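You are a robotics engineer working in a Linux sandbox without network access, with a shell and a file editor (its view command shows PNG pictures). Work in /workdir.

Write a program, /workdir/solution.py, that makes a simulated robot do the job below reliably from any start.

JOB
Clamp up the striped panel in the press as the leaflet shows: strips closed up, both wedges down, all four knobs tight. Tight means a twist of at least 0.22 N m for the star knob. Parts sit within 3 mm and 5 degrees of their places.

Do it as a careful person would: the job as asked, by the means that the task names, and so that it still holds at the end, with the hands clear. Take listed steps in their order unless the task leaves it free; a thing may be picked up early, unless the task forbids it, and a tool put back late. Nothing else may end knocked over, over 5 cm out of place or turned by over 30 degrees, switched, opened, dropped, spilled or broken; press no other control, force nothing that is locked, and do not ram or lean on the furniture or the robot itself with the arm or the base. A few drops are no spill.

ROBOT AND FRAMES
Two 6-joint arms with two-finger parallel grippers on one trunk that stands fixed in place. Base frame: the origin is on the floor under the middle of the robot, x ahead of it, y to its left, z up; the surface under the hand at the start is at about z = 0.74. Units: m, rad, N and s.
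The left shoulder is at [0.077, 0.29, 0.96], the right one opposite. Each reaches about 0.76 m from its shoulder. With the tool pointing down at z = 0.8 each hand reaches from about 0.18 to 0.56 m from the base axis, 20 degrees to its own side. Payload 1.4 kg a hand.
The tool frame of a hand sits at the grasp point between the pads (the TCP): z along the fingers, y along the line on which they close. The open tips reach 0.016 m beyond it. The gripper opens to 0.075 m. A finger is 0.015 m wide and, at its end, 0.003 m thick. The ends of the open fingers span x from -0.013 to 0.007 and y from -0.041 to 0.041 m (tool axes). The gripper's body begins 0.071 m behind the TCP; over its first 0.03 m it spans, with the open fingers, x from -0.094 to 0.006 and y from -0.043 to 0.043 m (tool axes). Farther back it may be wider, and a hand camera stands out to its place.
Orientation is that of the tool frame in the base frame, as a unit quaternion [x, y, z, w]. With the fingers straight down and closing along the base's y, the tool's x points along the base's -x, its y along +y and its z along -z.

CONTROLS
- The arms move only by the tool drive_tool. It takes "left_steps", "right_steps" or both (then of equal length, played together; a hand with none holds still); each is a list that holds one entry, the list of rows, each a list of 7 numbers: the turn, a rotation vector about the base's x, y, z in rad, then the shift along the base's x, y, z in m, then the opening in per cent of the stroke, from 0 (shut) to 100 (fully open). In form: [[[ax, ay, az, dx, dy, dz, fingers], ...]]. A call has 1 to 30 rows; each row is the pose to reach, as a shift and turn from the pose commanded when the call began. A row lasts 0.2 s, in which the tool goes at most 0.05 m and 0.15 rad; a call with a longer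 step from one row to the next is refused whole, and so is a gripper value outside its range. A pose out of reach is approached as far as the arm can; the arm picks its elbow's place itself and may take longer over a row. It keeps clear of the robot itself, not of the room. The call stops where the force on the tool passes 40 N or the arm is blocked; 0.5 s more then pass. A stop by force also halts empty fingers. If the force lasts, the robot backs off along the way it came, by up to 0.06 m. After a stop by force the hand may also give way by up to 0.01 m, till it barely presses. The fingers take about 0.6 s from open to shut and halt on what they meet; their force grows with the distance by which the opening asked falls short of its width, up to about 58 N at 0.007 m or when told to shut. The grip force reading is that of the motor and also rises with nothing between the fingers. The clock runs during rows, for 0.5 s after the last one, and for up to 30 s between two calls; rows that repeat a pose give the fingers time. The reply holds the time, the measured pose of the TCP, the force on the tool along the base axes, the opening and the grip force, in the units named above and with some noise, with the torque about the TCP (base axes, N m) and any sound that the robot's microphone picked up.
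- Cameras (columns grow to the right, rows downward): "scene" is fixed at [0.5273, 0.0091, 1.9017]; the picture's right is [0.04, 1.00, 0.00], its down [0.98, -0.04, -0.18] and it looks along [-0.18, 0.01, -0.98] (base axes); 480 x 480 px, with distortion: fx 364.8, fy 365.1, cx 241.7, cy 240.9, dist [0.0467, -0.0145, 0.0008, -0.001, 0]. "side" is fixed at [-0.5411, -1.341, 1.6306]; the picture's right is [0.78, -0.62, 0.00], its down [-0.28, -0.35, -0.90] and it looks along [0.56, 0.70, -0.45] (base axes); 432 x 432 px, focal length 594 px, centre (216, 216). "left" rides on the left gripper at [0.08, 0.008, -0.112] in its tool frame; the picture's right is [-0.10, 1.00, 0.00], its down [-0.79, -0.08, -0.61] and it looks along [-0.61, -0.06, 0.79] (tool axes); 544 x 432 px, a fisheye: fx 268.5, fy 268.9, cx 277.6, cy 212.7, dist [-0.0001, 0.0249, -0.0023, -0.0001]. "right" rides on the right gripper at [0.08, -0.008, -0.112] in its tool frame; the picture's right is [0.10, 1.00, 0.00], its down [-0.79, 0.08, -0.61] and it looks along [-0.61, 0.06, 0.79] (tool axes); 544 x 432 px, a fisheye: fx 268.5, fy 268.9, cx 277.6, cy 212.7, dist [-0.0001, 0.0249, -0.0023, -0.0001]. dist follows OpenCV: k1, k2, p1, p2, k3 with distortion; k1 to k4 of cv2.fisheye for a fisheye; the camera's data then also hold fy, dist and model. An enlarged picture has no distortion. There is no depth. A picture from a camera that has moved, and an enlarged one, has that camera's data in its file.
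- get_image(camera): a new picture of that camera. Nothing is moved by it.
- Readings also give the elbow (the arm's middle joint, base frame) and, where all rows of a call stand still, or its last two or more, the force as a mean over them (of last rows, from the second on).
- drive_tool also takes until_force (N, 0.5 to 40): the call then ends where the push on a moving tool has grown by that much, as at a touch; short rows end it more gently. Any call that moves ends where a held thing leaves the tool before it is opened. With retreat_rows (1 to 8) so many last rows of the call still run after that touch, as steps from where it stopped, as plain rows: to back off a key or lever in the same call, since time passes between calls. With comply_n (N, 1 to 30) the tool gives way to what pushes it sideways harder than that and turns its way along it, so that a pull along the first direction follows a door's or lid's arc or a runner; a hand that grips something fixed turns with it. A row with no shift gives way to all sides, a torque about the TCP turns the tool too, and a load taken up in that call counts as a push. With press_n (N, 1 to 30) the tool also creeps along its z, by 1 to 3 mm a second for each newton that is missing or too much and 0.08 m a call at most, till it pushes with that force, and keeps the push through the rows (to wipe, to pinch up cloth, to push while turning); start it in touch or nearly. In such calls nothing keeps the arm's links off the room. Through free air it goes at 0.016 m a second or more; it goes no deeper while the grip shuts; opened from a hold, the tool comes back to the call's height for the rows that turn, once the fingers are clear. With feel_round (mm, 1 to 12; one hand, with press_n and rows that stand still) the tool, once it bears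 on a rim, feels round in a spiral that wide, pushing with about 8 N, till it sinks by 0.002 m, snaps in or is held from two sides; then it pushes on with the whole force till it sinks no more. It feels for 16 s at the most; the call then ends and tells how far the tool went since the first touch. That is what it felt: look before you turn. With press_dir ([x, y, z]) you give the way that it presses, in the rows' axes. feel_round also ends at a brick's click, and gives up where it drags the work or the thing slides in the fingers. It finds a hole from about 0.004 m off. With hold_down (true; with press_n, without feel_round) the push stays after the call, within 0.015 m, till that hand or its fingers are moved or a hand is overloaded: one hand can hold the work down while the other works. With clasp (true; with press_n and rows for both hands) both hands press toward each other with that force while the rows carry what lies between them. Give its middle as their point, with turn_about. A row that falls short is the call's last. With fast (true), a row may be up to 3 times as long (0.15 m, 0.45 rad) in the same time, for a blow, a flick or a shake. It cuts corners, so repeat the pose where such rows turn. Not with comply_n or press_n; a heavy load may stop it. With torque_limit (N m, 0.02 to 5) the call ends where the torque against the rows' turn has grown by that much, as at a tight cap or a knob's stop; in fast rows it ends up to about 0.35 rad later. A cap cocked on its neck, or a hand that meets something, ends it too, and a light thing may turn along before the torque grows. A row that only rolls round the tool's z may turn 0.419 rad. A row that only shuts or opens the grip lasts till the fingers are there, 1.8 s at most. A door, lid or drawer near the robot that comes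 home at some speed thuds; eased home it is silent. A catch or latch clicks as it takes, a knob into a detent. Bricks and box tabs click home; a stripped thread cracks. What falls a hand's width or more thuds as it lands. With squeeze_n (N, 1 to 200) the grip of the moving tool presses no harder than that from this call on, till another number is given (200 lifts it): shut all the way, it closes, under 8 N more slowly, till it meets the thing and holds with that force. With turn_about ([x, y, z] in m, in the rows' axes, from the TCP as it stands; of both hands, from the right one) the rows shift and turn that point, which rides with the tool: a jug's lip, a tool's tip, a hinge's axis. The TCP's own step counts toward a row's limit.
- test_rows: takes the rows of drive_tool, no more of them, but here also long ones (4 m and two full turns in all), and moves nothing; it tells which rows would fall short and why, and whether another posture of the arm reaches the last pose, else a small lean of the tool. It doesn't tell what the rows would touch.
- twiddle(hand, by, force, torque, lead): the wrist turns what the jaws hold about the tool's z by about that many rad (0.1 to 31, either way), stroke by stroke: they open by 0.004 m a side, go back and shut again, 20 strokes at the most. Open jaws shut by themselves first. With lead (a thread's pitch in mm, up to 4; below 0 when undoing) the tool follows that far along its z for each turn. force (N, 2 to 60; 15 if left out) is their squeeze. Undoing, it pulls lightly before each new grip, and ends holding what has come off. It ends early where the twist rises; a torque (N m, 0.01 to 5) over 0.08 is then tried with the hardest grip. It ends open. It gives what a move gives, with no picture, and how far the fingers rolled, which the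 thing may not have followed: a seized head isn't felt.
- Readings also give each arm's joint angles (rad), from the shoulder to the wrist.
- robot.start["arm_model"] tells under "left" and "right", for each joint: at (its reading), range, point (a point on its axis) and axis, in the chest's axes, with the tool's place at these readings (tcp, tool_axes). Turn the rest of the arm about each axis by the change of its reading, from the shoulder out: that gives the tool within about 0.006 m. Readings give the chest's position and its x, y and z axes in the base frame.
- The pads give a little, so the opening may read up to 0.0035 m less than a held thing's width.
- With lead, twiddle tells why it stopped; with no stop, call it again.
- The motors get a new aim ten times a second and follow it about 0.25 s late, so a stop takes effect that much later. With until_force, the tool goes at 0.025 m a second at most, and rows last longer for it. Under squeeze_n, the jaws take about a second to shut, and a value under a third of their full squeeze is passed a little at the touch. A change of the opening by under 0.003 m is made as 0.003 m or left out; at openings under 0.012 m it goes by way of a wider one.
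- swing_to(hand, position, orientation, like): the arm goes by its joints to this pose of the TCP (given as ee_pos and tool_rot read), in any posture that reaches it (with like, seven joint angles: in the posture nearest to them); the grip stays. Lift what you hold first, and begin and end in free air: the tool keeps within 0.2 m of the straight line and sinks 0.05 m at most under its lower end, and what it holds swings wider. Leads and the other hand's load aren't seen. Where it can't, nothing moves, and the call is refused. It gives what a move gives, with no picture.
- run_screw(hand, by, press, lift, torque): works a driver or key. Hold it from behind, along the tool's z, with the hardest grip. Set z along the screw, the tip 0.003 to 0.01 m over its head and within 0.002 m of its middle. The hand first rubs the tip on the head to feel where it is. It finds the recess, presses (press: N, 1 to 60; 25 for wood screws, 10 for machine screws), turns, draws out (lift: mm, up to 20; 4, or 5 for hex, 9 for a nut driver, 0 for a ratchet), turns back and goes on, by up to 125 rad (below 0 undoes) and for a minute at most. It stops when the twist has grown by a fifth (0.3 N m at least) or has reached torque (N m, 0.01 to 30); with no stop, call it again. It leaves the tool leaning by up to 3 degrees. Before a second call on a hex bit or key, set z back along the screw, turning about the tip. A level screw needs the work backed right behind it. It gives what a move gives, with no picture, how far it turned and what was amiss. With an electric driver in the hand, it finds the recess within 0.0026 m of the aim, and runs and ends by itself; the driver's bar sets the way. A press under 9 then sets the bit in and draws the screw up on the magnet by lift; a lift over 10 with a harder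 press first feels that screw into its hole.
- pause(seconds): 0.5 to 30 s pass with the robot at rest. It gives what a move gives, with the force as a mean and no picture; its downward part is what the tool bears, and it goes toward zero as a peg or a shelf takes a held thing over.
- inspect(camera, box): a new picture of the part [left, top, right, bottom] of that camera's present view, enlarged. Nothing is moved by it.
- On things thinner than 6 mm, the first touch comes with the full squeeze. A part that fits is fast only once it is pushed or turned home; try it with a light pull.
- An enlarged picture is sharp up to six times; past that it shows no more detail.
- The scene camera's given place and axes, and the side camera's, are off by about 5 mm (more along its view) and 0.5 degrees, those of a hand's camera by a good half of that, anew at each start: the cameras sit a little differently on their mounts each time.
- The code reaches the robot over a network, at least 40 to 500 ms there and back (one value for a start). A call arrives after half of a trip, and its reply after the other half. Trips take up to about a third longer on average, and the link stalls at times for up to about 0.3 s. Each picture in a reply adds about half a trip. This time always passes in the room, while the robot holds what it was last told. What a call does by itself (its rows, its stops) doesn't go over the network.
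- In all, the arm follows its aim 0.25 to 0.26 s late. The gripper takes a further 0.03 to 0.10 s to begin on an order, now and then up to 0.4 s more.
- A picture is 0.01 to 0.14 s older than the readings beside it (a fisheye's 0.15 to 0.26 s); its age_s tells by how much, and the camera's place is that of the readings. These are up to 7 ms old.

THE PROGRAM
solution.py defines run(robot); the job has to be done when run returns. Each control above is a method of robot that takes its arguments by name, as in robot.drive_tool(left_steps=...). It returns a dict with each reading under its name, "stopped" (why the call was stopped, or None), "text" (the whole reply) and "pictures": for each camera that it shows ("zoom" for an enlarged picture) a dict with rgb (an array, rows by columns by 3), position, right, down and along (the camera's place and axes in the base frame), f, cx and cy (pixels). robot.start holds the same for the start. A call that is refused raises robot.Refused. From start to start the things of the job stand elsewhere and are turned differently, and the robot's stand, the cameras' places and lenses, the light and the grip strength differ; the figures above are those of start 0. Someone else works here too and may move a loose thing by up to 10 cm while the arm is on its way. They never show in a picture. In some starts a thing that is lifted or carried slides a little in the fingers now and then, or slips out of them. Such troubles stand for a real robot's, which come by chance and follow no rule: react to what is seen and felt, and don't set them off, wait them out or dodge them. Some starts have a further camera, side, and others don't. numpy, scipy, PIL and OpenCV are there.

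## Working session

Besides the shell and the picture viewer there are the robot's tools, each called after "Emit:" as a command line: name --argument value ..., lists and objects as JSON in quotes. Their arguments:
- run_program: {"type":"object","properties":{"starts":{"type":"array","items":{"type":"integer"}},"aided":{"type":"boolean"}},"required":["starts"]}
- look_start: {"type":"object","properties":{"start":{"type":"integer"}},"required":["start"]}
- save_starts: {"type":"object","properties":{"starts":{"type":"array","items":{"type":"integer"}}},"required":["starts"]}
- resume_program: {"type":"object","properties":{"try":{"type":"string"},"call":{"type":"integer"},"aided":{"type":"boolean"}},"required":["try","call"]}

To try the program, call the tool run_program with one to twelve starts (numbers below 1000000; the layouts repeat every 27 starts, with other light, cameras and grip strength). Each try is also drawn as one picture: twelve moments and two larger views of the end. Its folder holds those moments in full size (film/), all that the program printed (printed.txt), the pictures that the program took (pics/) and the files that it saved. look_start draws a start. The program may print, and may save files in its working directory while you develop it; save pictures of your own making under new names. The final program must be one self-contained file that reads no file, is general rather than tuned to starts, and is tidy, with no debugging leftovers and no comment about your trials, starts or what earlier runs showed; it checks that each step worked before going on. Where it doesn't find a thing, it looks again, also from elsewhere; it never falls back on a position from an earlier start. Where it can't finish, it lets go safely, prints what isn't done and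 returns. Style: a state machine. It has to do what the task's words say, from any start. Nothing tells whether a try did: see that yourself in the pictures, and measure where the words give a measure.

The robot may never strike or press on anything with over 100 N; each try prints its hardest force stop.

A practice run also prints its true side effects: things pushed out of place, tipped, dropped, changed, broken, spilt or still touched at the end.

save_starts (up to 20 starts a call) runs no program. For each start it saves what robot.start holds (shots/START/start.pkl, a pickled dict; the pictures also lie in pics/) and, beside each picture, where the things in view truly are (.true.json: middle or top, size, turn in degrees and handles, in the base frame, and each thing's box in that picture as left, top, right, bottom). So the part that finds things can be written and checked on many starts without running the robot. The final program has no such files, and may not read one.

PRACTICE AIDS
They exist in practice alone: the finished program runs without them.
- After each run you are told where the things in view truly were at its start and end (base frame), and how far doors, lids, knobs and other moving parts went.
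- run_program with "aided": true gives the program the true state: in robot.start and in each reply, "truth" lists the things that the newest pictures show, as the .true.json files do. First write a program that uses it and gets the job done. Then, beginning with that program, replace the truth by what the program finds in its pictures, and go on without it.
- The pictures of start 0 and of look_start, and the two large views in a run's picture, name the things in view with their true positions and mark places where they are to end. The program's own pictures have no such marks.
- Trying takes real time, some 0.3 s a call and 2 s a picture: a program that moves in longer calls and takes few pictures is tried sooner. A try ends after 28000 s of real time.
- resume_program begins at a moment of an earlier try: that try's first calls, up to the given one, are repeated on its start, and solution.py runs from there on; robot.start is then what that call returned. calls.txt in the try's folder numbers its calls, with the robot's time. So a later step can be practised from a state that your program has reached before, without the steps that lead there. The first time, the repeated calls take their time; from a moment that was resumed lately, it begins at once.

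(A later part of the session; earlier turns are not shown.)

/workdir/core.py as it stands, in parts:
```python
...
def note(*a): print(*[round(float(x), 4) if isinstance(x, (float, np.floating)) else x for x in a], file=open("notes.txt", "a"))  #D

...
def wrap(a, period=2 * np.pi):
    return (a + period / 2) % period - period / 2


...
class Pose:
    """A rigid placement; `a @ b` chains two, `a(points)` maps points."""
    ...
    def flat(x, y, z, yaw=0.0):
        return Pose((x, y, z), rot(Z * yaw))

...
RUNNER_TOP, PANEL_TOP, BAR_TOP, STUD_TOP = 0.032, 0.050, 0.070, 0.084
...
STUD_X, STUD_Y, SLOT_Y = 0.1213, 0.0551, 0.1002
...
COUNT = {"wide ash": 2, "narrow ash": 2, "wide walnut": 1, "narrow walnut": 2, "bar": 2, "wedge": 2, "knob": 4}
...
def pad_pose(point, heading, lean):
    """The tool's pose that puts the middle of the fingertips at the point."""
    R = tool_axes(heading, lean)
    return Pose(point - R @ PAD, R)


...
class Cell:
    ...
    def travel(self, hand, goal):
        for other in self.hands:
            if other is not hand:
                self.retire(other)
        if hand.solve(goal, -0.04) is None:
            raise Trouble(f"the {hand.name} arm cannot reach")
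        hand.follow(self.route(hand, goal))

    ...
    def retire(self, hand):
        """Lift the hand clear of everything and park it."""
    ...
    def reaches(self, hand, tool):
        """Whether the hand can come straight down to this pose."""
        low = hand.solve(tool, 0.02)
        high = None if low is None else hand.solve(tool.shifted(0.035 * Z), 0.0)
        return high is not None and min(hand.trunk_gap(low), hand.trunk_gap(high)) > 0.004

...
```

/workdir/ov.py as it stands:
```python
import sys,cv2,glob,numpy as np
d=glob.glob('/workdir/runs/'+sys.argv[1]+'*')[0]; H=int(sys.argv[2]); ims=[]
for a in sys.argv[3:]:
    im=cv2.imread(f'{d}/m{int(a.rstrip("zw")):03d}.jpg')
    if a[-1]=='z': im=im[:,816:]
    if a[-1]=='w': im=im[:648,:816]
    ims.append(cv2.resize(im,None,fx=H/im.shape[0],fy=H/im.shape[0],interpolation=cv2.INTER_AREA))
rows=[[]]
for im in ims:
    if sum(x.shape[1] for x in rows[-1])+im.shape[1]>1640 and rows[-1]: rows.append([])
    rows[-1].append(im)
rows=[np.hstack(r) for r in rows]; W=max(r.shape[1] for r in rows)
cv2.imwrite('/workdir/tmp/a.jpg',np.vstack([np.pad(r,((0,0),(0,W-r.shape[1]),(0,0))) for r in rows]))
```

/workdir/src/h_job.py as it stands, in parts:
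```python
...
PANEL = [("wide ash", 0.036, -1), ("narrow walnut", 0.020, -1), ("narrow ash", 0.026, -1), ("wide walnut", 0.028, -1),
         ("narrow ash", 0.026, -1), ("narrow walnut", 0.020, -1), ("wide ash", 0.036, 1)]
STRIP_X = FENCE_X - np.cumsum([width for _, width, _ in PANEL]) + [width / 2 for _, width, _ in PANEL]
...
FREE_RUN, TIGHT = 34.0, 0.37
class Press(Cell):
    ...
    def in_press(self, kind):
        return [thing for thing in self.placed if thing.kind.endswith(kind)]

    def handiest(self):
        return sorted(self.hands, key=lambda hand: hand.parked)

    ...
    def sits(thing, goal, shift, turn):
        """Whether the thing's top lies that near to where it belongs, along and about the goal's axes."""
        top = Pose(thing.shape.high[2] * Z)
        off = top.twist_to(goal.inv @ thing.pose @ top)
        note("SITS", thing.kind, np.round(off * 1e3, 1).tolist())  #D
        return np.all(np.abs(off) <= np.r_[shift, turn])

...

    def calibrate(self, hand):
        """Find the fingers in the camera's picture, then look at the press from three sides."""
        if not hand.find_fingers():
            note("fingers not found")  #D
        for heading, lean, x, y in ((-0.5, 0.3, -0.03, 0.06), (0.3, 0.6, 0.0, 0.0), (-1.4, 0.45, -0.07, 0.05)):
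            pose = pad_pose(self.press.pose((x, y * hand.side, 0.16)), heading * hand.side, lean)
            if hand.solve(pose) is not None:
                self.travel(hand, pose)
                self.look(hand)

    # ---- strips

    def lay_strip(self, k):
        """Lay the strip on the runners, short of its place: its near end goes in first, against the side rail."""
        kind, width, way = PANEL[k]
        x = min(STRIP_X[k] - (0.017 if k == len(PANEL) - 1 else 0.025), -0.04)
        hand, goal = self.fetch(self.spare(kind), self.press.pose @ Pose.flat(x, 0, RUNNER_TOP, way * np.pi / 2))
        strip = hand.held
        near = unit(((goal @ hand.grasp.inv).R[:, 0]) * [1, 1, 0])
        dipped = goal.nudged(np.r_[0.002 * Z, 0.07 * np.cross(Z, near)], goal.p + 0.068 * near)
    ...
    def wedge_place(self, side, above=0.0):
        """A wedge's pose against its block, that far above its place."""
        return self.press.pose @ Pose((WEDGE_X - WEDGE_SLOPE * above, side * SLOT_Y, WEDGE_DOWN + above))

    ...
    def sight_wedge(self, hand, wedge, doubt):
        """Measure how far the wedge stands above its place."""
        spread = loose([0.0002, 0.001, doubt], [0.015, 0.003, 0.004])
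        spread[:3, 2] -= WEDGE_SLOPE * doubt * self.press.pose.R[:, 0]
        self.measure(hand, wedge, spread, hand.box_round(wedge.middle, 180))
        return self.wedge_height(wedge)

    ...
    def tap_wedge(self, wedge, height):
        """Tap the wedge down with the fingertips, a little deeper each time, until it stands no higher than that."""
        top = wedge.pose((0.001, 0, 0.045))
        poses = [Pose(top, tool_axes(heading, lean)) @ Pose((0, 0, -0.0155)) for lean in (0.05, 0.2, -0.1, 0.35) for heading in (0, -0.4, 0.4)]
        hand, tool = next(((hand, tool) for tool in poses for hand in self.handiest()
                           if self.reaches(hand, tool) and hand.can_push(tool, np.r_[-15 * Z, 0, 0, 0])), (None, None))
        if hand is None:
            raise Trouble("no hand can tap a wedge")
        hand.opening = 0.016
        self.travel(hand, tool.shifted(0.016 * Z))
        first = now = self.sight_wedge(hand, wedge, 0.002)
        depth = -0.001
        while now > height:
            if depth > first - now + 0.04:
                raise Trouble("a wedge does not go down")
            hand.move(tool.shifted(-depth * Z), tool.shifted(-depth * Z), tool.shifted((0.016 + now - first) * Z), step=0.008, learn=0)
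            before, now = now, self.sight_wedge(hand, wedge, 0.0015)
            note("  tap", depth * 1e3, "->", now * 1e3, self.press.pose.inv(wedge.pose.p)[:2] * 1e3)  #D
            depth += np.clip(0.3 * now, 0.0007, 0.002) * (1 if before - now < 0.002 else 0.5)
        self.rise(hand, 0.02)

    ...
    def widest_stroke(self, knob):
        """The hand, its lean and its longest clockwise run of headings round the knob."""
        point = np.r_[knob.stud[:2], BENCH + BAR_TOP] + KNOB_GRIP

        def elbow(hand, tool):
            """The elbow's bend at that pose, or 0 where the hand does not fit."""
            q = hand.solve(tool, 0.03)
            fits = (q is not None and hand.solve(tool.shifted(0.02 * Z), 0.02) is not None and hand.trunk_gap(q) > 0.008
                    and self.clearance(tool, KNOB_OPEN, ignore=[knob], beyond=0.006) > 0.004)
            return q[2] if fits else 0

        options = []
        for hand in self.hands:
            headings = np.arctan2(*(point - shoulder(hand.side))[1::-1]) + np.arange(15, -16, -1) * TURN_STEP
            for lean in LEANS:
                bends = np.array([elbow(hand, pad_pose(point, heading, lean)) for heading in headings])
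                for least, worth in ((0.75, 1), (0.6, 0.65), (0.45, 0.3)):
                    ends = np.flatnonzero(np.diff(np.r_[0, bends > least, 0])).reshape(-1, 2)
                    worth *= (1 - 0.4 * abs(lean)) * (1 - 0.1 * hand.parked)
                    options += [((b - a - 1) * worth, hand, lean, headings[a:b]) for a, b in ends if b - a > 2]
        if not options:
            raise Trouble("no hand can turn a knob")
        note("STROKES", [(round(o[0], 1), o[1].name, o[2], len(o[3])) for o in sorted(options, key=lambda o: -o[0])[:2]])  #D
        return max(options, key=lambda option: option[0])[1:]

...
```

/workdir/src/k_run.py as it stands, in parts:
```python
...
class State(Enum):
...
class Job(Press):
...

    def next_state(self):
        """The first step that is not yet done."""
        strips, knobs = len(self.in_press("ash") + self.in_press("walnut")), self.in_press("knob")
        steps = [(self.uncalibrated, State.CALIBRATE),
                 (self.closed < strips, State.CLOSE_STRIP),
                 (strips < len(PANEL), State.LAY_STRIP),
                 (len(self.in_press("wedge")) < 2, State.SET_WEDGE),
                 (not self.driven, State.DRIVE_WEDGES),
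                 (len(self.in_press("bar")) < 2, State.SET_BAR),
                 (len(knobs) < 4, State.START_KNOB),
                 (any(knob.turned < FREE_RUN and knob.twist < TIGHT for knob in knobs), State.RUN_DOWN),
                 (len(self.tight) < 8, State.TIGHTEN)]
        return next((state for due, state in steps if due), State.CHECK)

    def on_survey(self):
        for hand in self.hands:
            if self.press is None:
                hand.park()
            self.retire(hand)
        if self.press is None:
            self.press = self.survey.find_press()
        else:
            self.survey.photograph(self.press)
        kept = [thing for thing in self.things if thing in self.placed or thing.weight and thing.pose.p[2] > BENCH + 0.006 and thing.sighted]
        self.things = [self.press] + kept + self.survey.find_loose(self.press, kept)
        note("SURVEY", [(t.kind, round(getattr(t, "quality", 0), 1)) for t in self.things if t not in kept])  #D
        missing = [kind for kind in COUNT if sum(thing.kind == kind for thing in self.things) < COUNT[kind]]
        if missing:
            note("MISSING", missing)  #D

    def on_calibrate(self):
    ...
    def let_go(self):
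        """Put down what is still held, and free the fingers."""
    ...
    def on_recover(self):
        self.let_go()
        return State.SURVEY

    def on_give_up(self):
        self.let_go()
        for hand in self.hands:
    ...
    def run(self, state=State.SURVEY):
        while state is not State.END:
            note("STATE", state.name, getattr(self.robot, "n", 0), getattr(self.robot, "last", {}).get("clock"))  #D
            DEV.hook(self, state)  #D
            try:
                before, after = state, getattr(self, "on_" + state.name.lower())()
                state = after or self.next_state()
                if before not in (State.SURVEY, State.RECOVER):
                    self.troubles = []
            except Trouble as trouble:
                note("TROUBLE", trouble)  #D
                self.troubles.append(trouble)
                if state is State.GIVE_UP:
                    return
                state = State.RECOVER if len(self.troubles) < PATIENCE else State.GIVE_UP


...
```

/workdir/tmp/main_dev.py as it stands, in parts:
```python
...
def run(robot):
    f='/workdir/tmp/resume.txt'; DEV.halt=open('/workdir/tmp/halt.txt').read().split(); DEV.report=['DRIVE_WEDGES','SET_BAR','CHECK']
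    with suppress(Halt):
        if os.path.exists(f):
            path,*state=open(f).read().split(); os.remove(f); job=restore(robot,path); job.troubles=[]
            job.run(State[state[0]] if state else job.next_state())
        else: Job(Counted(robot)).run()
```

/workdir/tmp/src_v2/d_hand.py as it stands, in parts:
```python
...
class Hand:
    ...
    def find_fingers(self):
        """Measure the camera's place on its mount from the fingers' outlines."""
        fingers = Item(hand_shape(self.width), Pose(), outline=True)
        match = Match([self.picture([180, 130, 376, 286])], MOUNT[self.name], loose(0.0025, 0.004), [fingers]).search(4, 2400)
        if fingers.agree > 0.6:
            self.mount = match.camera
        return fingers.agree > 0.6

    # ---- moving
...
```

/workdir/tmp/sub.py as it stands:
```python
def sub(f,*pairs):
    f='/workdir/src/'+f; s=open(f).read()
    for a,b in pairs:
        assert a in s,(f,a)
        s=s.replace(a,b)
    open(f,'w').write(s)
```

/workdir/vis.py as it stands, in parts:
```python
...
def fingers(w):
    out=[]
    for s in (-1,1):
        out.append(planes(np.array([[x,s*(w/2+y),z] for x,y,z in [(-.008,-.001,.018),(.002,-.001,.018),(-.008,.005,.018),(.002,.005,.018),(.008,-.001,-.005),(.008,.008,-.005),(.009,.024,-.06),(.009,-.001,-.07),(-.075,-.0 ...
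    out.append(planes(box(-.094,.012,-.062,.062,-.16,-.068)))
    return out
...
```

View /workdir/tmp/a.jpg

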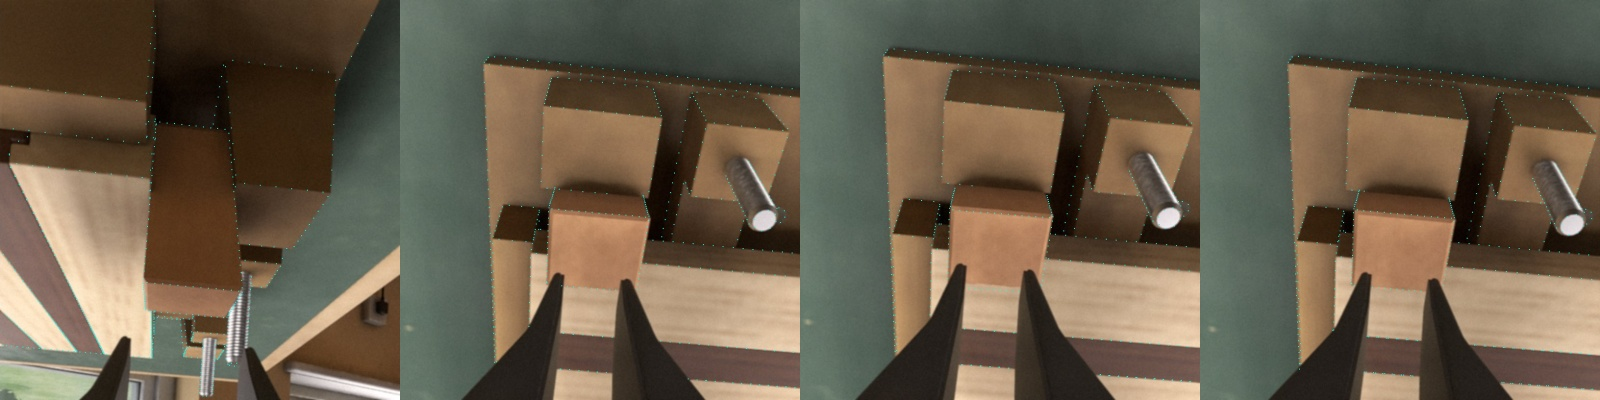

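```bash
cd /workdir/tmp; python - <<'E'
from sub import sub
sub('h_job.py',
('for lean in (0.05, 0.2, -0.1, 0.35) for heading in (0, -0.4, 0.4)]','for lean in (0.45, 0.3, 0.15, 0) for heading in (0, -0.4, 0.4)]'),
('''    def calibrate(self, hand):
        """Find the fingers in the camera's picture, then look at the press from three sides."""
        if not hand.find_fingers():
            note("fingers not found")  #D
        for heading''','''    def calibrate(self, hand):
        """Find the fingers in the camera's picture, then look at the press from three sides."""
        hand.find_fingers()
        for heading'''),
('''    # ---- strips
''','''    def misplaced(self):
        """Look over the finished work from both sides, and name the parts that are off their places."""
        press, off = self.press.pose, set()
        for hand in self.handiest():
            stands = (pad_pose(press((x, 0.07 * hand.side, 0.13)), -0.5 * hand.side, lean) for x in (-0.06, -0.09) for lean in (0.45, 0.3, 0.6))
            tool = next((tool for tool in stands if self.reaches(hand, tool)), None)
            if tool is None:
                continue
            self.travel(hand, tool)
            places = {strip: press @ Pose.flat(x, 0, RUNNER_TOP, np.sign(wrap(strip.pose.yaw - press.yaw)) * np.pi / 2)
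                      for strip, x in zip(self.placed, STRIP_X)}
            places |= {bar: Pose.flat(*press((0, side * STUD_Y, PANEL_TOP)), wrap(press.yaw - bar.pose.yaw, np.pi) + bar.pose.yaw)
                       for bar, side in zip(self.in_press("bar"), (-1, 1))}
            wedge = self.in_press("wedge")[hand.side > 0]
            places[wedge] = self.wedge_place(hand.side)
            self.sight_wedge(hand, wedge, 0.002)
            off |= {thing.kind for thing, place in places.items() if not self.sits(thing, place, [0.004] * 3, [0.09] * 3)}
        return sorted(off)

    # ---- strips
'''))
sub('d_hand.py',('''            self.mount = match.camera
        return fingers.agree > 0.6
''','''            self.mount = match.camera
        note("fingers", fingers.agree)  #D
'''))
sub('k_run.py',
('''    def next_state(self):
        """The first step that is not yet done."""
        strips, knobs = len(self.in_press("ash") + self.in_press("walnut")), self.in_press("knob")
        steps = [(self.uncalibrated, State.CALIBRATE),
                 (self.closed < strips, State.CLOSE_STRIP),
                 (strips < len(PANEL), State.LAY_STRIP),
                 (len(self.in_press("wedge")) < 2, State.SET_WEDGE),
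                 (not self.driven, State.DRIVE_WEDGES),
                 (len(self.in_press("bar")) < 2, State.SET_BAR),
                 (len(knobs) < 4, State.START_KNOB),
                 (any(knob.turned < FREE_RUN and knob.twist < TIGHT for knob in knobs), State.RUN_DOWN),
                 (len(self.tight) < 8, State.TIGHTEN)]
        return next((state for due, state in steps if due), State.CHECK)
''','''    def steps_left(self):
        """The states whose work is not yet done, in their order, each with what is lacking."""
        strips, knobs = len(self.in_press("ash") + self.in_press("walnut")), self.in_press("knob")
        steps = [(self.uncalibrated, State.CALIBRATE, "finding the hands"),
                 (self.closed < strips, State.CLOSE_STRIP, "closing up the strips"),
                 (strips < len(PANEL), State.LAY_STRIP, "laying the strips"),
                 (len(self.in_press("wedge")) < 2, State.SET_WEDGE, "setting the wedges"),
                 (not self.driven, State.DRIVE_WEDGES, "pushing the wedges down"),
                 (len(self.in_press("bar")) < 2, State.SET_BAR, "laying the bars"),
                 (len(knobs) < 4, State.START_KNOB, "putting on the knobs"),
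                 (any(knob.turned < FREE_RUN and knob.twist < TIGHT for knob in knobs), State.RUN_DOWN, "running the knobs down"),
                 (len(self.tight) < 8, State.TIGHTEN, "tightening the knobs"),
                 (True, State.CHECK, "the last check")]
        return {state: work for due, state, work in steps if due}
'''),
('''        missing = [kind for kind in COUNT if sum(thing.kind == kind for thing in self.things) < COUNT[kind]]
        if missing:
            note("MISSING", missing)  #D
''','''        note("MISSING", [kind for kind in COUNT if sum(thing.kind == kind for thing in self.things) < COUNT[kind]])  #D
'''),
('''        for hand in self.hands:
            self.retire(hand)
        print("done: strips closed up, both wedges down, all four knobs tight")
''','''        off = self.misplaced()
        for hand in self.hands:
            self.retire(hand)
        print("not done: out of place is a " + " and a ".join(off) if off else "done: strips closed up, both wedges down, all four knobs tight")
'''),
('''        self.let_go()
        for hand in self.hands:
            self.retire(hand)
        print("not done:", self.troubles[-1])
''','''        print(f"not done: {', '.join(self.steps_left().values())} ({self.troubles[-1]})")
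        self.let_go()
        for hand in self.hands:
            self.retire(hand)
'''),
('after or self.next_state()','after or next(iter(self.steps_left()))'))
E
cd ..; sed -i 's/job.next_state()/next(iter(job.steps_left()))/' solution.py; cp solution.py tmp/main_dev.py; ./build.sh; : > tmp/halt.txt; rm -f tmp/resume.txt
```

```text
(no output)
```

Emit:
run_program --starts '[113,122,126]' --aided true

```text
start 113: the program ran to its end; ended at 1421 s after 778 calls; force stops 0; side effects: none; picture: runs/046_start113/film.png
truly, at the start (base frame, m): wide ash strip middle [0.42, 0.236, 0.749], turned -1.0 degrees; narrow walnut strip middle [0.445, 0.296, 0.749], turned -176.0 degrees; narrow ash strip middle [0.432, -0.259, 0.749], turned 5.0 degrees; wide walnut strip middle [0.42, -0.328, 0.749], turned -2.0 degrees; narrow ash strip middle [0.432, 0.185, 0.749], turned 0.0 degrees; narrow walnut strip middle [0.386, 0.131, 0.749], turned 5.0 degrees; wide ash strip middle [0.399, 0.391, 0.749], turned 177.0 degrees; press wedge middle [0.599, -0.292, 0.763], turned -133.0 degrees; oak clamping bar middle [0.491, -0.383, 0.75], turned -90.0 degrees; press wedge middle [0.782, -0.308, 0.763], turned 73.0 degrees; oak clamping bar middle [0.422, -0.49, 0.75], turned -79.0 degrees; star knob middle [0.252, -0.235, 0.751], turned -101.0 degrees; star knob middle [0.284, -0.411, 0.751], turned -119.0 degrees; star knob middle [0.368, -0.579, 0.751], turned 47.0 degrees; star knob middle [0.536, -0.577, 0.751], turned -14.0 degrees
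truly, at the end (base frame, m): wide ash strip middle [0.555, -0.07, 0.781], turned -90.0 degrees; narrow walnut strip middle [0.427, -0.069, 0.781], turned 90.0 degrees; narrow ash strip middle [0.504, -0.07, 0.781], turned 90.0 degrees; wide walnut strip middle [0.477, -0.07, 0.781], turned 90.0 degrees; narrow ash strip middle [0.45, -0.071, 0.781], turned -90.0 degrees; narrow walnut strip middle [0.527, -0.07, 0.781], turned 90.0 degrees; wide ash strip middle [0.399, -0.071, 0.781], turned 90.0 degrees; press wedge middle [0.367, -0.17, 0.785], turned -90.0 degrees; oak clamping bar middle [0.465, -0.126, 0.8], turned -90.0 degrees; press wedge middle [0.367, 0.029, 0.785], turned -90.0 degrees; oak clamping bar middle [0.466, -0.016, 0.8], turned -90.0 degrees; star knob middle [0.344, -0.015, 0.822], turned 89.0 degrees; star knob middle [0.344, -0.125, 0.822], turned 160.0 degrees; star knob middle [0.586, -0.125, 0.828], turned 56.0 degrees; star knob middle [0.586, -0.015, 0.826], turned -43.0 degrees; model divider middle [0.345, -0.673, 0.8], turned -90.0 degrees
not done: running the knobs down, tightening the knobs, the last check (the knob is not where it was expected)

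start 122: the program ran to its end; ended at 442 s after 275 calls; force stops 0; side effects: none; picture: runs/046_start122/film.png
truly, at the start (base frame, m): wide ash strip middle [0.478, 0.408, 0.749], turned 5.0 degrees; narrow walnut strip middle [0.54, 0.559, 0.749], turned 165.0 degrees; narrow ash strip middle [0.49, -0.111, 0.749], turned -3.0 degrees; wide walnut strip middle [0.525, -0.171, 0.749], turned -1.0 degrees; narrow ash strip middle [0.536, 0.341, 0.749], turned -2.0 degrees; narrow walnut strip middle [0.506, 0.27, 0.749], turned 9.0 degrees; wide ash strip middle [0.489, 0.517, 0.749], turned 174.0 degrees; press wedge middle [0.723, 0.006, 0.763], turned 40.0 degrees; oak clamping bar middle [0.513, -0.247, 0.75], turned -89.0 degrees; press wedge middle [0.456, -0.343, 0.763], turned -49.0 degrees; oak clamping bar middle [0.535, -0.294, 0.75], turned -90.0 degrees; star knob middle [0.377, -0.344, 0.751], turned -177.0 degrees; star knob middle [0.362, -0.174, 0.751], turned 63.0 degrees; star knob middle [0.777, -0.217, 0.751], turned 130.0 degrees; star knob middle [0.411, -0.398, 0.751], turned -89.0 degrees; model divider middle [0.445, -0.523, 0.8], turned -90.0 degrees
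truly, at the end (base frame, m): wide ash strip middle [0.653, 0.08, 0.781], turned -90.0 degrees; narrow walnut strip middle [0.525, 0.081, 0.781], turned 90.0 degrees; narrow ash strip middle [0.548, 0.08, 0.781], turned -90.0 degrees; wide walnut strip middle [0.575, 0.08, 0.781], turned 90.0 degrees; narrow ash strip middle [0.602, 0.081, 0.781], turned -90.0 degrees; narrow walnut strip middle [0.625, 0.081, 0.781], turned -90.0 degrees; wide ash strip middle [0.497, 0.08, 0.781], turned 90.0 degrees; press wedge middle [0.723, 0.006, 0.763], turned 40.0 degrees; oak clamping bar middle [0.513, -0.247, 0.75], turned -89.0 degrees; press wedge middle [0.466, -0.019, 0.794], turned -90.0 degrees; oak clamping bar middle [0.535, -0.294, 0.75], turned -90.0 degrees; star knob middle [0.377, -0.344, 0.751], turned -177.0 degrees; star knob middle [0.362, -0.174, 0.751], turned 63.0 degrees; star knob middle [0.777, -0.217, 0.751], turned 130.0 degrees; star knob middle [0.411, -0.398, 0.751], turned -89.0 degrees; model divider middle [0.445, -0.523, 0.8], turned -90.0 degrees
not done: setting the wedges, pushing the wedges down, laying the bars, putting on the knobs, tightening the knobs, the last check (no way to bring a wedge to its place)

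start 126: the program ran to its end; ended at 2259 s after 1082 calls; force stops 0; side effects: none; picture: runs/046_start126/film.png
truly, at the start (base frame, m): wide ash strip middle [0.425, 0.396, 0.749], turned 0.0 degrees; narrow walnut strip middle [0.533, 0.476, 0.749], turned -161.0 degrees; narrow ash strip middle [0.431, -0.095, 0.749], turned -3.0 degrees; wide walnut strip middle [0.419, -0.163, 0.749], turned 3.0 degrees; narrow ash strip middle [0.466, 0.331, 0.749], turned 8.0 degrees; narrow walnut strip middle [0.438, 0.266, 0.749], turned -2.0 degrees; wide ash strip middle [0.422, 0.5, 0.749], turned -168.0 degrees; press wedge middle [0.624, 0.104, 0.763], turned -133.0 degrees; oak clamping bar middle [0.253, -0.091, 0.75], turned 1.0 degrees; press wedge middle [0.738, -0.155, 0.763], turned 47.0 degrees; oak clamping bar middle [0.545, -0.409, 0.75], turned -96.0 degrees; star knob middle [0.334, -0.443, 0.751], turned 43.0 degrees; star knob middle [0.414, -0.331, 0.751], turned 69.0 degrees; star knob middle [0.644, -0.093, 0.751], turned 82.0 degrees; star knob middle [0.626, -0.155, 0.751], turned -6.0 degrees; model divider middle [0.345, -0.523, 0.8], turned -90.0 degrees
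truly, at the end (base frame, m): wide ash strip middle [0.555, 0.08, 0.781], turned -90.0 degrees; narrow walnut strip middle [0.427, 0.08, 0.781], turned 90.0 degrees; narrow ash strip middle [0.45, 0.08, 0.781], turned -90.0 degrees; wide walnut strip middle [0.477, 0.08, 0.781], turned 90.0 degrees; narrow ash strip middle [0.504, 0.079, 0.781], turned -90.0 degrees; narrow walnut strip middle [0.527, 0.081, 0.781], turned -90.0 degrees; wide ash strip middle [0.399, 0.079, 0.781], turned 90.0 degrees; press wedge middle [0.367, -0.019, 0.784], turned -90.0 degrees; oak clamping bar middle [0.466, 0.024, 0.8], turned 90.0 degrees; press wedge middle [0.367, 0.179, 0.784], turned -90.0 degrees; oak clamping bar middle [0.465, 0.136, 0.8], turned -90.0 degrees; star knob middle [0.586, 0.135, 0.821], turned 81.0 degrees; star knob middle [0.344, 0.025, 0.821], turned 103.0 degrees; star knob middle [0.344, 0.135, 0.821], turned 38.0 degrees; star knob middle [0.586, 0.025, 0.821], turned -109.0 degrees; model divider middle [0.345, -0.523, 0.8], turned -90.0 degrees
not done: out of place is a bar
```

```bash
cd /workdir; cat > tr.sh <<'E'
#!/bin/bash
# troubles, with the state before
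grep "^STATE\|^TROUBLE\|^CALL\|^MISSING \[.\+\]\|^TRUTH\|^FETCH.*rough" /workdir/runs/$1*/notes.txt -h | awk '/^STATE (RECOVER|SURVEY)/{next}/^STATE/{s=$2" "$3; next}{print s": "$0}' | cut -c1-${2:-170} | uniq
E
chmod +x tr.sh; for s in 113 122 126; do echo == $s; ./tr.sh 046_start$s | sed 's/ st\[[^]]*\]//g'; done
```

```text
== 113
LAY_STRIP 29: TROUBLE the wide ash does not sit right
SET_WEDGE 242: FETCH wedge right lean 1.11 rough cost 4.4663 0.0 [ 0.78 -0.3   0.74] (array([ 0.52, -0.25,  0.74]), 3.141592653589793)
SET_WEDGE 242: TROUBLE the wedge is not seen in the fingers
SET_WEDGE 272: TROUBLE the right camera does not show what was expected
DRIVE_WEDGES 349: TRUTH  we[-98,99,48] we[-99,-101,53]
SET_BAR 389: TRUTH  we[-98,-100,45] we[-98,99,45]
SET_BAR 407: TRUTH  ba[0,-56,60] we[-98,-100,45] we[-98,99,45]
RUN_DOWN 643: TROUBLE the right camera does not show what was expected
RUN_DOWN 694: TROUBLE the knob is not where it was expected
RUN_DOWN 713: TROUBLE the knob is not where it was expected
RUN_DOWN 732: TROUBLE the knob is not where it was expected
RUN_DOWN 751: TROUBLE the knob is not where it was expected
RUN_DOWN 770: TROUBLE the knob is not where it was expected
== 122
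SET_WEDGE 222: TROUBLE no way to bring a wedge to its place
SET_WEDGE 235: TROUBLE no way to bring a wedge to its place
SET_WEDGE 245: TROUBLE no way to bring a wedge to its place
SET_WEDGE 255: TROUBLE no way to bring a wedge to its place
SET_WEDGE 265: TROUBLE no way to bring a wedge to its place
SET_WEDGE 275: TROUBLE no way to bring a wedge to its place
== 126
LAY_STRIP 80: TROUBLE the narrow ash does not sit right
LAY_STRIP 108: TROUBLE the narrow ash does not sit right
LAY_STRIP 179: TROUBLE the narrow ash does not sit right
SET_WEDGE 309: TROUBLE the right camera does not show what was expected
DRIVE_WEDGES 386: TRUTH  we[-99,-99,52] we[-100,100,57]
SET_BAR 450: TRUTH  we[-98,-99,44] we[-98,99,45]
SET_BAR 468: TRUTH  ba[1,-56,60] we[-98,-99,44] we[-98,99,45]
CHECK 1070: TRUTH  ba[1,-56,60] ba[0,56,60] kn[121,55,81] kn[121,-55,81] kn[-121,-55,81] kn[-121,55,81] st[-
```

```bash
cd /workdir; for s in 113 126; do grep -B9 "TROUBLE.*sit right" runs/046_start$s/notes.txt | grep "^SITS\|pic\|^look\|retry" | cut -c1-200 | sed 's/  */ /g'; done; grep "^SITS \(wide\|narrow\)" runs/046_start1*/notes.txt -h | cut -d'[' -f2 | tr '\n' ' ' | cut -c1-1700; grep "^SITS bar" runs/046_start126/notes.txt
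```

```text
look left agree 0.8613 cam [-0.79 0.31 0.87 4.47 2.02 -0.79] [('press', 690, 0.86, 0.0), ('wide ash', 98, 0.89, 0.8)]
 pic 10
 retry wide ash 0.9436 0.2383
look left agree 0.8923 cam [ 0.53 -0.34 0.38 -0.89 -0.42 -0.23] [('press', 803, 0.88, 0.0), ('narrow ash', 46, 0.91, 0.91), ('wide ash', 123, 0.99, 0.84)]
 pic 11
SITS wide ash [-3.4, 2.0, 1.7, 2.3, 2.6, -0.6]
look left agree 0.8854 cam [ 0.06 -0.35 -0.4 1.05 0.91 -1.19] [('press', 582, 0.86, 0.0), ('narrow walnut', 255, 0.78, 0.69), ('wide ash', 129, 0.99, 0.99), ('bar', 135, 0.98, 0.91), ('wedge', 52, 
 pic 23
 retry narrow ash 0.9072 0.0992
look left agree 0.8867 cam [ 0.19 -0.04 0. -0.02 0.85 -0.01] [('press', 674, 0.84, 0.0), ('narrow walnut', 240, 0.81, 0.72), ('narrow ash', 20, 1.0, 1.0), ('wide ash', 148, 0.99, 0.96), ('narrow a
 pic 24
SITS narrow ash [-1.4, 1.2, 3.6, 1.9, -15.2, 0.6]
look left agree 0.8832 cam [ 0.51 0.22 0.77 -0.32 -1.62 0.51] [('press', 602, 0.86, 0.0), ('narrow walnut', 253, 0.8, 0.7), ('wide ash', 127, 1.0, 1.0), ('bar', 138, 0.98, 0.92), ('wedge', 62, 0.97
 pic 27
look left agree 0.8833 cam [-0.12 0.06 -0.43 0.62 1.23 -0.78] [('press', 686, 0.85, 0.0), ('narrow walnut', 248, 0.82, 0.74), ('wide ash', 148, 0.99, 0.96), ('narrow ash', 137, 0.93, 0.42), ('narro
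 pic 28
SITS narrow ash [-0.0, 0.7, 3.3, -1.9, -15.2, -1.7]
look left agree 0.8904 cam [ 0.72 2.21 0.52 -0.23 -1.46 3.28] [('press', 583, 0.85, 0.0), ('narrow walnut', 127, 0.99, 0.93), ('wide ash', 137, 0.96, 0.7), ('narrow ash', 109, 0.95, 0.68), ('wide w
 pic 43
 retry narrow ash 0.8636 0.0749
look left agree 0.8984 cam [-0.33 -1.45 -0.71 -0.3 1.75 -2.01] [('press', 743, 0.85, 0.0), ('narrow walnut', 124, 0.97, 0.79), ('wide ash', 136, 0.99, 0.92), ('narrow ash', 104, 0.99, 0.92), ('wide 
 pic 44
SITS narrow ash [-2.1, -1.1, 5.8, 13.3, 37.8, -1.2]
-3.4, 2.0, 1.7, 2.3, 2.6, -0.6] -0.4, 2.5, 1.2, -5.2, -4.0, -3.2] -0.5, -0.7, 0.6, -5.2, -2.0, 3.7] 0.2, -1.5, 1.2, 4.0, 7.1, -4.2] 0.6, 3.6, 0.3, -2.7, 2.8, 3.7] -0.5, 0.7, 1.6, -2.1, 10.2, -4.4] -1.2, 1.8, 0.4, 5.7, 5.2, 11.5] 0.7, -1.9, 1.2, 3.0, -5.1, 26.4] -1.9, -0.6, 1.2, -2.3, 4.6, 5.5] 0.2, 0.1, 0.3, 2.6, 5.4, -1.3] 0.7, -2.3, 1.1, 6.6, -9.8, 3.9] -0.3, 1.7, 0.7, -0.3, -7.7, 5.6] 0.6, 1.0, 0.2, 1.3, -0.1, -4.3] 0.9, -0.5, 0.7, -11.4, -3.0, -5.6] 0.8, -1.4, 1.4, 4.3, -4.9, 5.1] -1.4, -0.2, 1.9, -1.7, -1.7, 2.9] 1.8, -0.6, 0.7, -2.1, -1.3, -0.3] -1.4, 1.2, 3.6, 1.9, -15.2, 0.6] -0.0, 0.7, 3.3, -1.9, -15.2, -1.7] 0.3, -0.2, 2.2, -2.6, 2.7, 8.1] -0.7, -2.2, 0.5, 3.3, 0.2, -5.2] -2.1, -1.1, 5.8, 13.3, 37.8, -1.2] 0.0, -0.2, 1.9, 3.6, -12.2, -7.4] -1.9, 0.4, 0.7, 2.7, 4.2, -1.3] 1.1, -0.2, 1.7, 2.9, -6.7, 0.2] -0.5, -1.7, 0.0, 0.0, 0.0, -3.6] 0.2, 1.1, 0.0, 0.0, 0.0, -3.9] 0.5, -1.0, 0.0, 0.0, 0.0, -4.0] 0.3, 0.7, 0.0, 0.0, 0.0, -0.4] 0.6, 0.6, 0.0, 0.0, 0.0, 0.9] -0.3, -0.6, 0.0, 0.0, 0.0, 1.2] -0.5, 0.7, 0.0, 0.0, 0.0, 1.0] 0.4, -1.1, 0.0, 0.0, 0.0, -1.7] 0.5, 0.5, 0.0, 0.0, 0.0, 1.2] 0.9, -0.4, 0.0, 0.0, 0.0, 1.3] -0.1, 0.5, 0.0, 0.0, 0.0, 1.1] 0.2, 0.4, 0.0, 0.0, 0.0, -0.4] 0.0, -0.6, 0.0, 0.0, 0.0, 0.6] -0.8, 0.6, 0.0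, 0.0, 0.0, 0.6] 
SITS bar [-0.3, 0.7, 1.2, -4.4, -6.3, -1.1]
SITS bar [0.0, 0.2, 0.1, 0.4, -0.1, 3.6]
SITS bar [-0.0, -0.7, 1.2, -4.4, -6.3, -5.8]
SITS bar [5.7, -0.5, 0.1, 0.4, -0.1, 2.1]
SITS bar [-0.6, 1.1, 1.2, -4.4, -6.3, 0.6]
SITS bar [5.8, 0.4, 0.1, 0.4, -0.1, 0.7]
```

```bash
cd /workdir; for s in 113 126; do grep -B4 "TROUBLE.*\(does not show\|not seen\|not where\)" runs/046_start$s/notes.txt | grep "pic\|^look\|TROUBLE\|FETCH" | cut -c1-250 | sed 's/  */ /g' | head -16; done
```

```text
look right agree 0.4021 cam [0. 0. 0. 0. 0. 0.] [('wedge', 97, 0.4, 0.07)]
 pic 64
TROUBLE the wedge is not seen in the fingers
look right agree 0.1278 cam [-0.07 -0.22 -0.18 -0.24 -0.41 -0.21] [('press', 299, 0.18, 0.0), ('wide ash', 29, 0.0, 0.02), ('wide walnut', 17, 0.35, 0.39), ('narrow ash', 26, 0.08, 0.05), ('narrow walnut', 28, 0.11, 0.05), ('bar', 198, 0.06, 0.02), (
 pic 66
TROUBLE the right camera does not show what was expected
look right agree 0.4691 cam [-0.25 -0.01 0.04 0.17 0.59 -0.34] [('wide ash', 11, 0.09, 0.12), ('wide walnut', 28, 0.93, 0.84), ('narrow ash', 21, 1.0, 1.0), ('narrow ash', 32, 0.41, 0.27), ('narrow walnut', 12, 1.0, 1.0), ('narrow walnut', 25, 0.5
 pic 133
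TROUBLE the right camera does not show what was expected
look right agree 0.7494 cam [-1.04 -0.11 -0.17 0.87 1.97 0.2 ] [('wide ash', 17, 0.82, 0.24), ('wide walnut', 32, 1.0, 1.0), ('narrow ash', 25, 1.0, 1.0), ('narrow ash', 34, 1.0, 1.0), ('narrow walnut', 16, 1.0, 1.0), ('narrow walnut', 34, 0.91, 0
 pic 134
TROUBLE the knob is not where it was expected
look right agree 0.7317 cam [-0.15 -0.13 -0.44 0.54 0.28 0.21] [('wide ash', 17, 0.82, 0.25), ('wide walnut', 31, 1.0, 1.0), ('narrow ash', 23, 1.0, 1.0), ('narrow ash', 33, 1.0, 1.0), ('narrow walnut', 14, 1.0, 1.0), ('narrow walnut', 34, 0.94, 0
 pic 135
TROUBLE the knob is not where it was expected
look right agree 0.7646 cam [ 0.1 0.2 0.02 0.92 0.83 -0.06] [('wide ash', 17, 0.88, 0.34), ('wide walnut', 31, 1.0, 1.0), ('narrow ash', 23, 1.0, 1.0), ('narrow ash', 34, 1.0, 1.0), ('narrow walnut', 14, 1.0, 1.0), ('narrow walnut', 34, 0.94, 0
look right agree 0.5174 cam [ 0.26 -0.27 -0.13 0.46 0.1 -0.12] [('press', 392, 0.5, 0.0), ('knob', 102, 0.35, 0.1), ('knob', 86, 0.49, 0.45), ('wedge', 73, 0.85, 0.6)]
 pic 76
TROUBLE the right camera does not show what was expected
```

```bash
cd /workdir; python ov.py 046_start113 430 63w 64w 64z 66w 133w 133z 134z; cp tmp/a.jpg tmp/b.jpg; python ov.py 046_start126 430 76w 76z; grep -B22 "TROUBLE.*not seen" runs/046_start113/notes.txt | grep -v "^  pic" | cut -c1-170 | sed 's/  */ /g' | tail -12
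```

```text
FETCH wedge right lean 1.11 rough cost 4.4663 0.0 [ 0.78 -0.3 0.74] (array([ 0.52, -0.25, 0.74]), 3.141592653589793)
move right 34 dq [ -2.79 -11.63 5.6 1.72 -2.89 -1.96] dp [-0.05 -1.6 5.12] F [-0.4 -0.6 0.8] [ 0.02 0.05 -0.05] w 0.046
look right agree 0.8982 cam [-0.18 -0.03 0.03 -0.01 0.33 0. ] [('wedge', 147, 0.9, 0.72)]
pick wedge seen off [ 2.21 -0.06 0. 0. 0. -0.75] 0.81
move right 5 dq [-1.8 -2.2 -6.41 8.17 -1.06 -4.11] dp [ 0.7 -1.31 2.64] F [-5.4 -0.6 1.4] [0.02 0.08 0.02] w 0.046
move right 4 dq [ 0.27 -1.01 3.6 -1.53 3.95 0.03] dp [-0.46 -0.44 -0.58] F [-3.6 -0.3 2. ] [0. 0.08 0.03] w 0.046
move right 1 dq [ 2.04 -3.37 1.59 10.32 0.99 0.87] dp [-1.33 1.33 -0.36] F [ 3.8 0.5 -1.5] [ 0.01 0.1 -0.08] w 0.046
gripped wedge 0.0289 0.038 off [-0.58 1.62 -0.7 ]
move right 3 dq [ 1.34 5.42 10.18 -11.5 -0.39 -2.79] dp [-1.49 0.97 -5.79] F [11. -0.2 -3.6] [0.01 0.01 0. ] w 0.0289
 retry wedge 0.4021 0.0742
look right agree 0.4021 cam [0. 0. 0. 0. 0. 0.] [('wedge', 97, 0.4, 0.07)]
TROUBLE the wedge is not seen in the fingers
```

View /workdir/tmp/b.jpg

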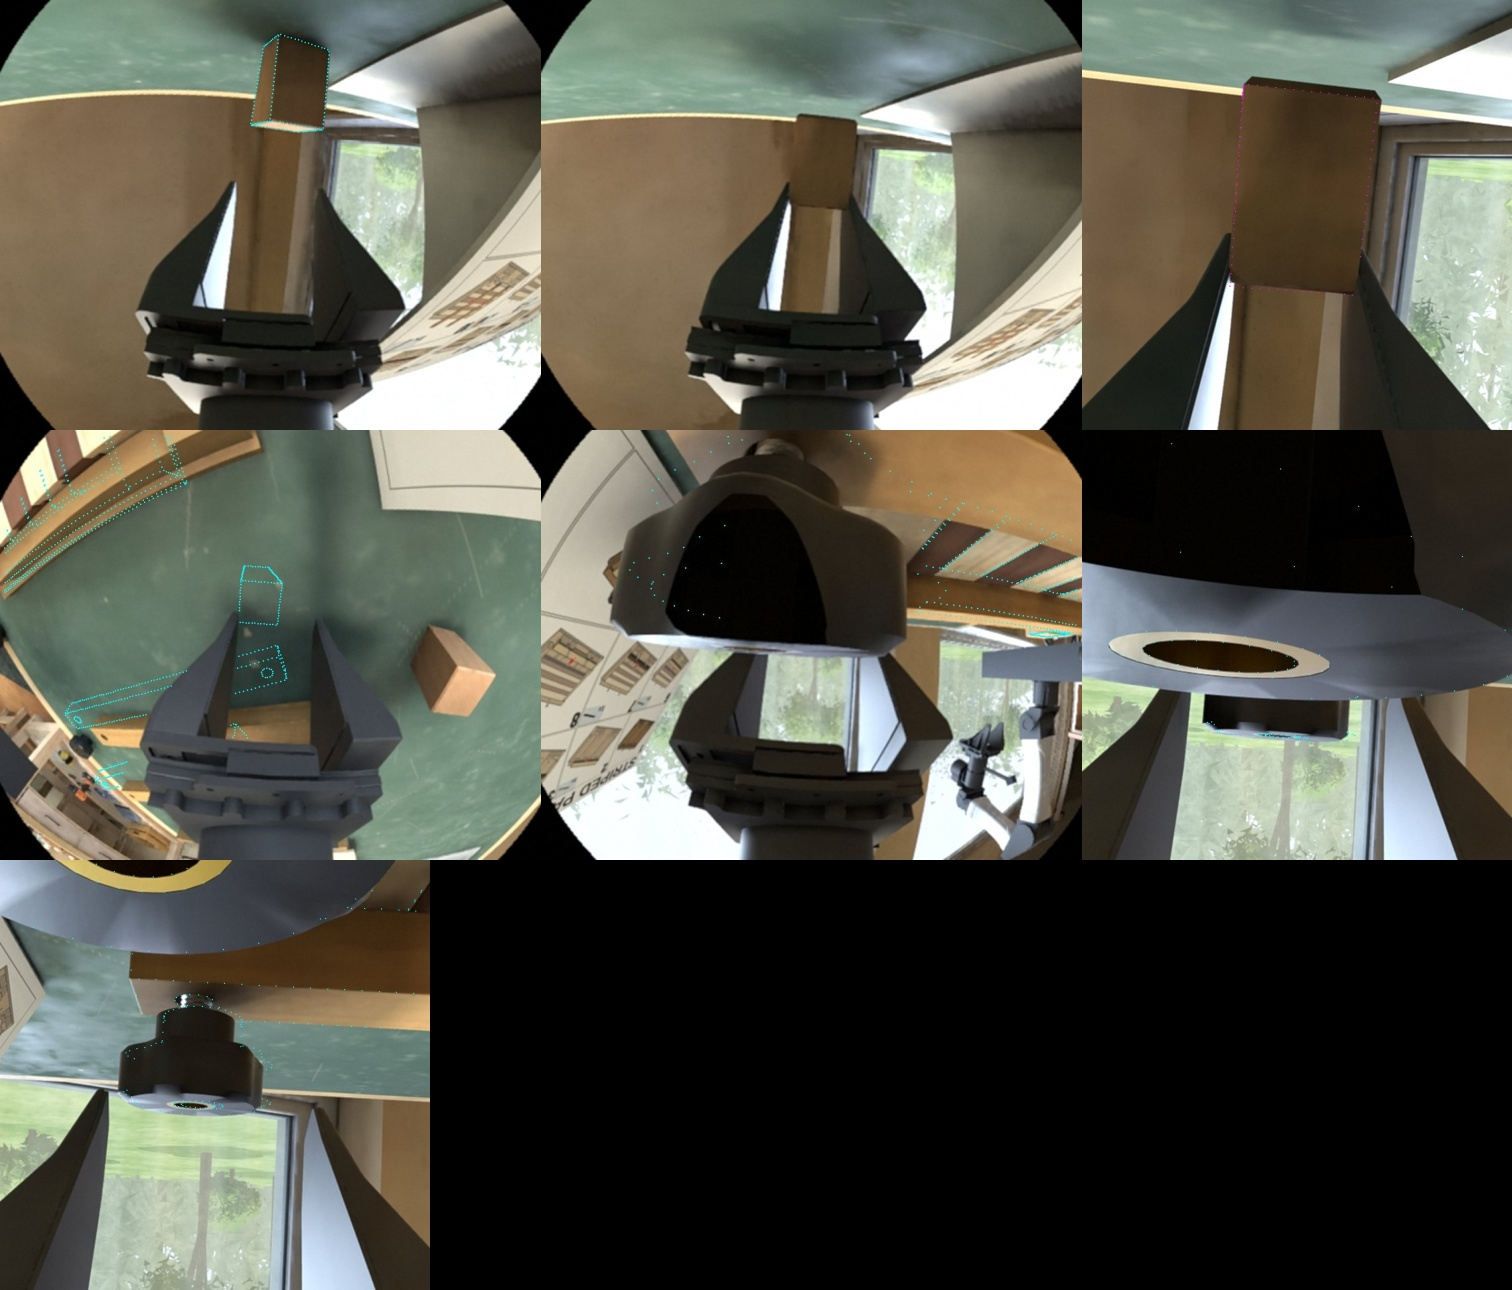

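View /workdir/tmp/a.jpg

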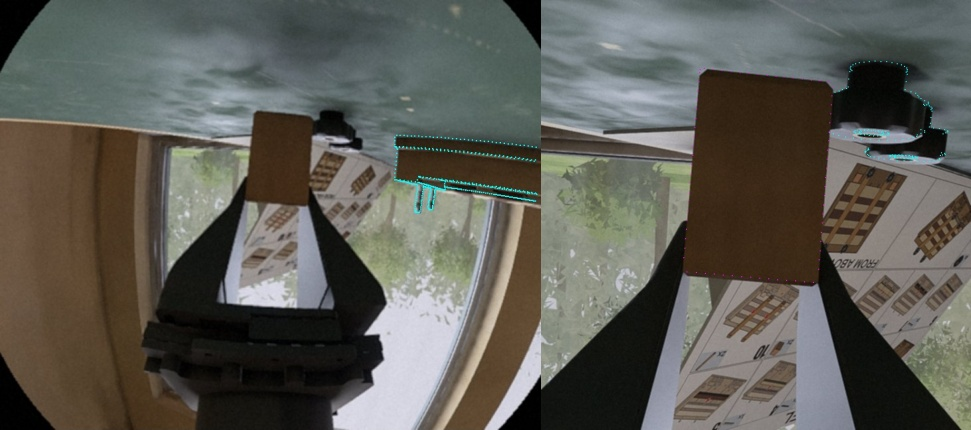

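```bash
cd /workdir; grep -A75 "TROUBLE.*not seen" runs/046_start113/notes.txt | grep -v "guess" | cut -c1-210 | sed 's/  */ /g' | head -26; grep -n "^2[67][0-9]\b" runs/046_start113/calls.txt | cut -c1-150 | sed -n 1,18p
```

```text
TROUBLE the wedge is not seen in the fingers
STATE RECOVER 252 447.0
move right 5 dq [ 2.39 8.72 4.29 -2.18 1.42 4.11] dp [-1.45 1.72 -7.33] F [ 7.2 -1.2 -2.5] [ 0. -0.02 0.06] w 0.0289
move right 30 dq [-7.75 14.64 0.21 -9.85 -5.28 -3.11] dp [-0.77 -3.49 -6.07] F [-0.7 0.2 2.7] [ 0.02 0.12 -0.03] w 0.0289
look right agree 0.6152 cam [ 0.75 -0.01 1.53 0.17 -0.39 0.45] [('press', 43, 0.09, 0.0), ('bar', 103, 0.76, 0.9), ('bar', 24, 0.48, 0.38), ('wedge', 84, 0.74, 0.37)]
 pic 65
 grasp change [ -1.52 -0.52 -0.41 -312.48 -3.95 -157.65]
move right 5 dq [ 0.19 -4.61 -0.73 -3.89 -2.34 -0.73] dp [1.69 0.59 3.23] F [-3. 0. 2.1] [-0.05 0.05 0. ] w 0.0289
move right 3 dq [ 0.15 3.3 -1.55 -3.15 1.87 -0.26] dp [ 0.47 -0.17 -0.55] F [ 0.1 -0.5 -2.5] [ 0.02 -0.09 0.06] w 0.0391
STATE SURVEY 261 462.7
move right 22 dq [ 0.14 -15.34 -2.46 5.38 7. 0.68] dp [-1.34 1.24 2.81] F [ 0.5 -2.3 1.7] [ 0.09 0.04 -0.01] w 0.0509
SURVEY [('press', 0), ('leaflet', 0), ('bar', 1.9), ('bar', 1.7), ('knob', 1.6), ('knob', 1.6), ('knob', 1.4), ('knob', 1.2), ('wedge', 1.9), ('stranger', 0), ('stranger', 0)]
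MISSING []
STATE SET_WEDGE 272 468.9
FETCH wedge right lean -0.15 cost 2.837 4.6766 [ 0.62 -0.3 0.74] direct
move right 23 dq [ -2.78 -8.85 -12.21 -30.26 -2.35 -8.85] dp [10.19 -2.55 8.96] F [-9.5 1.5 0.5] [-0.08 -0.12 0. ] w 0.0429
 retry wedge 0.0687 0.0092
look right agree 0.1278 cam [-0.07 -0.22 -0.18 -0.24 -0.41 -0.21] [('press', 299, 0.18, 0.0), ('wide ash', 29, 0.0, 0.02), ('wide walnut', 17, 0.35, 0.39), ('narrow ash', 26, 0.08, 0.05), ('narrow walnut', 28, 
 pic 66
TROUBLE the right camera does not show what was expected
STATE RECOVER 274 482.8
STATE SURVEY 276 482.8
move right 23 dq [ -3.11 -16.93 -2.62 3.59 0.74 -4.71] dp [-0.99 0.89 2.92] F [ 1.6 -2. 2.4] [ 0.06 -0.03 -0.01] w 0.0429
260:260 461.6 s drive_tool
261:261 462.7 s drive_tool
262:262 468.0 s drive_tool
263:263 468.9 s swing_to
264:264 469.1 s get_image
265:265 469.3 s inspect
266:266 469.6 s inspect
267:267 469.9 s inspect
268:268 470.1 s inspect
269:269 470.4 s inspect
270:270 470.6 s inspect
271:271 470.9 s inspect
272:272 471.2 s inspect
273:273 482.8 s drive_tool
274:274 483.2 s get_image
275:275 483.8 s get_image
276:276 484.1 s get_image
277:277 489.7 s drive_tool
```

```bash
cd /workdir/runs/046_start113; ls pics | grep "^27[2-7]"; for f in pics/27[3-6]*right*.json; do echo $f; cut -c1-420 $f | tr -d '\n ' | cut -c1-420; echo; done; grep "^FETCH wedge" notes.txt; grep -A12 "TROUBLE the right camera" notes.txt | head -30 | grep -i "guess wedge" | head -3; grep "^pick wedge" notes.txt
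```

```text
272_zoom.json
272_zoom.png
276_right.json
276_right.png
277_zoom.json
277_zoom.png
pics/276_right.json
{"position":[0.2543,-0.1698,0.9398],"right":[-0.0628,0.9981,-0.0023],"down":[0.5269,0.0351,0.8492],"along":[0.8476,0.0521,-0.528],"f":268.5,"cx":277.6,"cy":212.7,"fy":268.9,"dist":[-0.0001,0.0249,-0.0023,-0.0001],"model":"fisheye","age_s":0.214}

FETCH wedge right lean 0.3  cost 0.506 0.0 [ 0.59 -0.29  0.74] direct
FETCH wedge right lean 1.11 rough cost 4.4663 0.0 [ 0.78 -0.3   0.74] (array([ 0.52, -0.25,  0.74]), 3.141592653589793)
FETCH wedge right lean -0.15  cost 2.837 4.6766 [ 0.62 -0.3   0.74] direct
FETCH wedge right lean 0.72  cost 0.0218 2.6911 [ 0.67 -0.34  0.74] (array([ 0.57, -0.25,  0.74]), -1.5707963267948968)
FETCH wedge right lean 0.15  cost 0.4728 0.0 [ 0.57 -0.25  0.74] direct
  guess wedge [ 456.03 -685.8 ] 0 0.19 0.39
  guess wedge [ 458.87 -678.07] 62 0.18 0.39
  guess wedge [ 457.5  -684.21] 89 0.24 0.43
pick wedge seen off [ 3.2  -0.08  0.    0.    0.   14.95] 0.73
pick wedge seen off [ 2.21 -0.06  0.    0.    0.   -0.75] 0.81
pick wedge seen off [ 1.68 -0.92  0.    0.    0.    3.77] 0.93
pick wedge seen off [-0.04  0.93  0.    0.    0.   18.86] 0.88
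```

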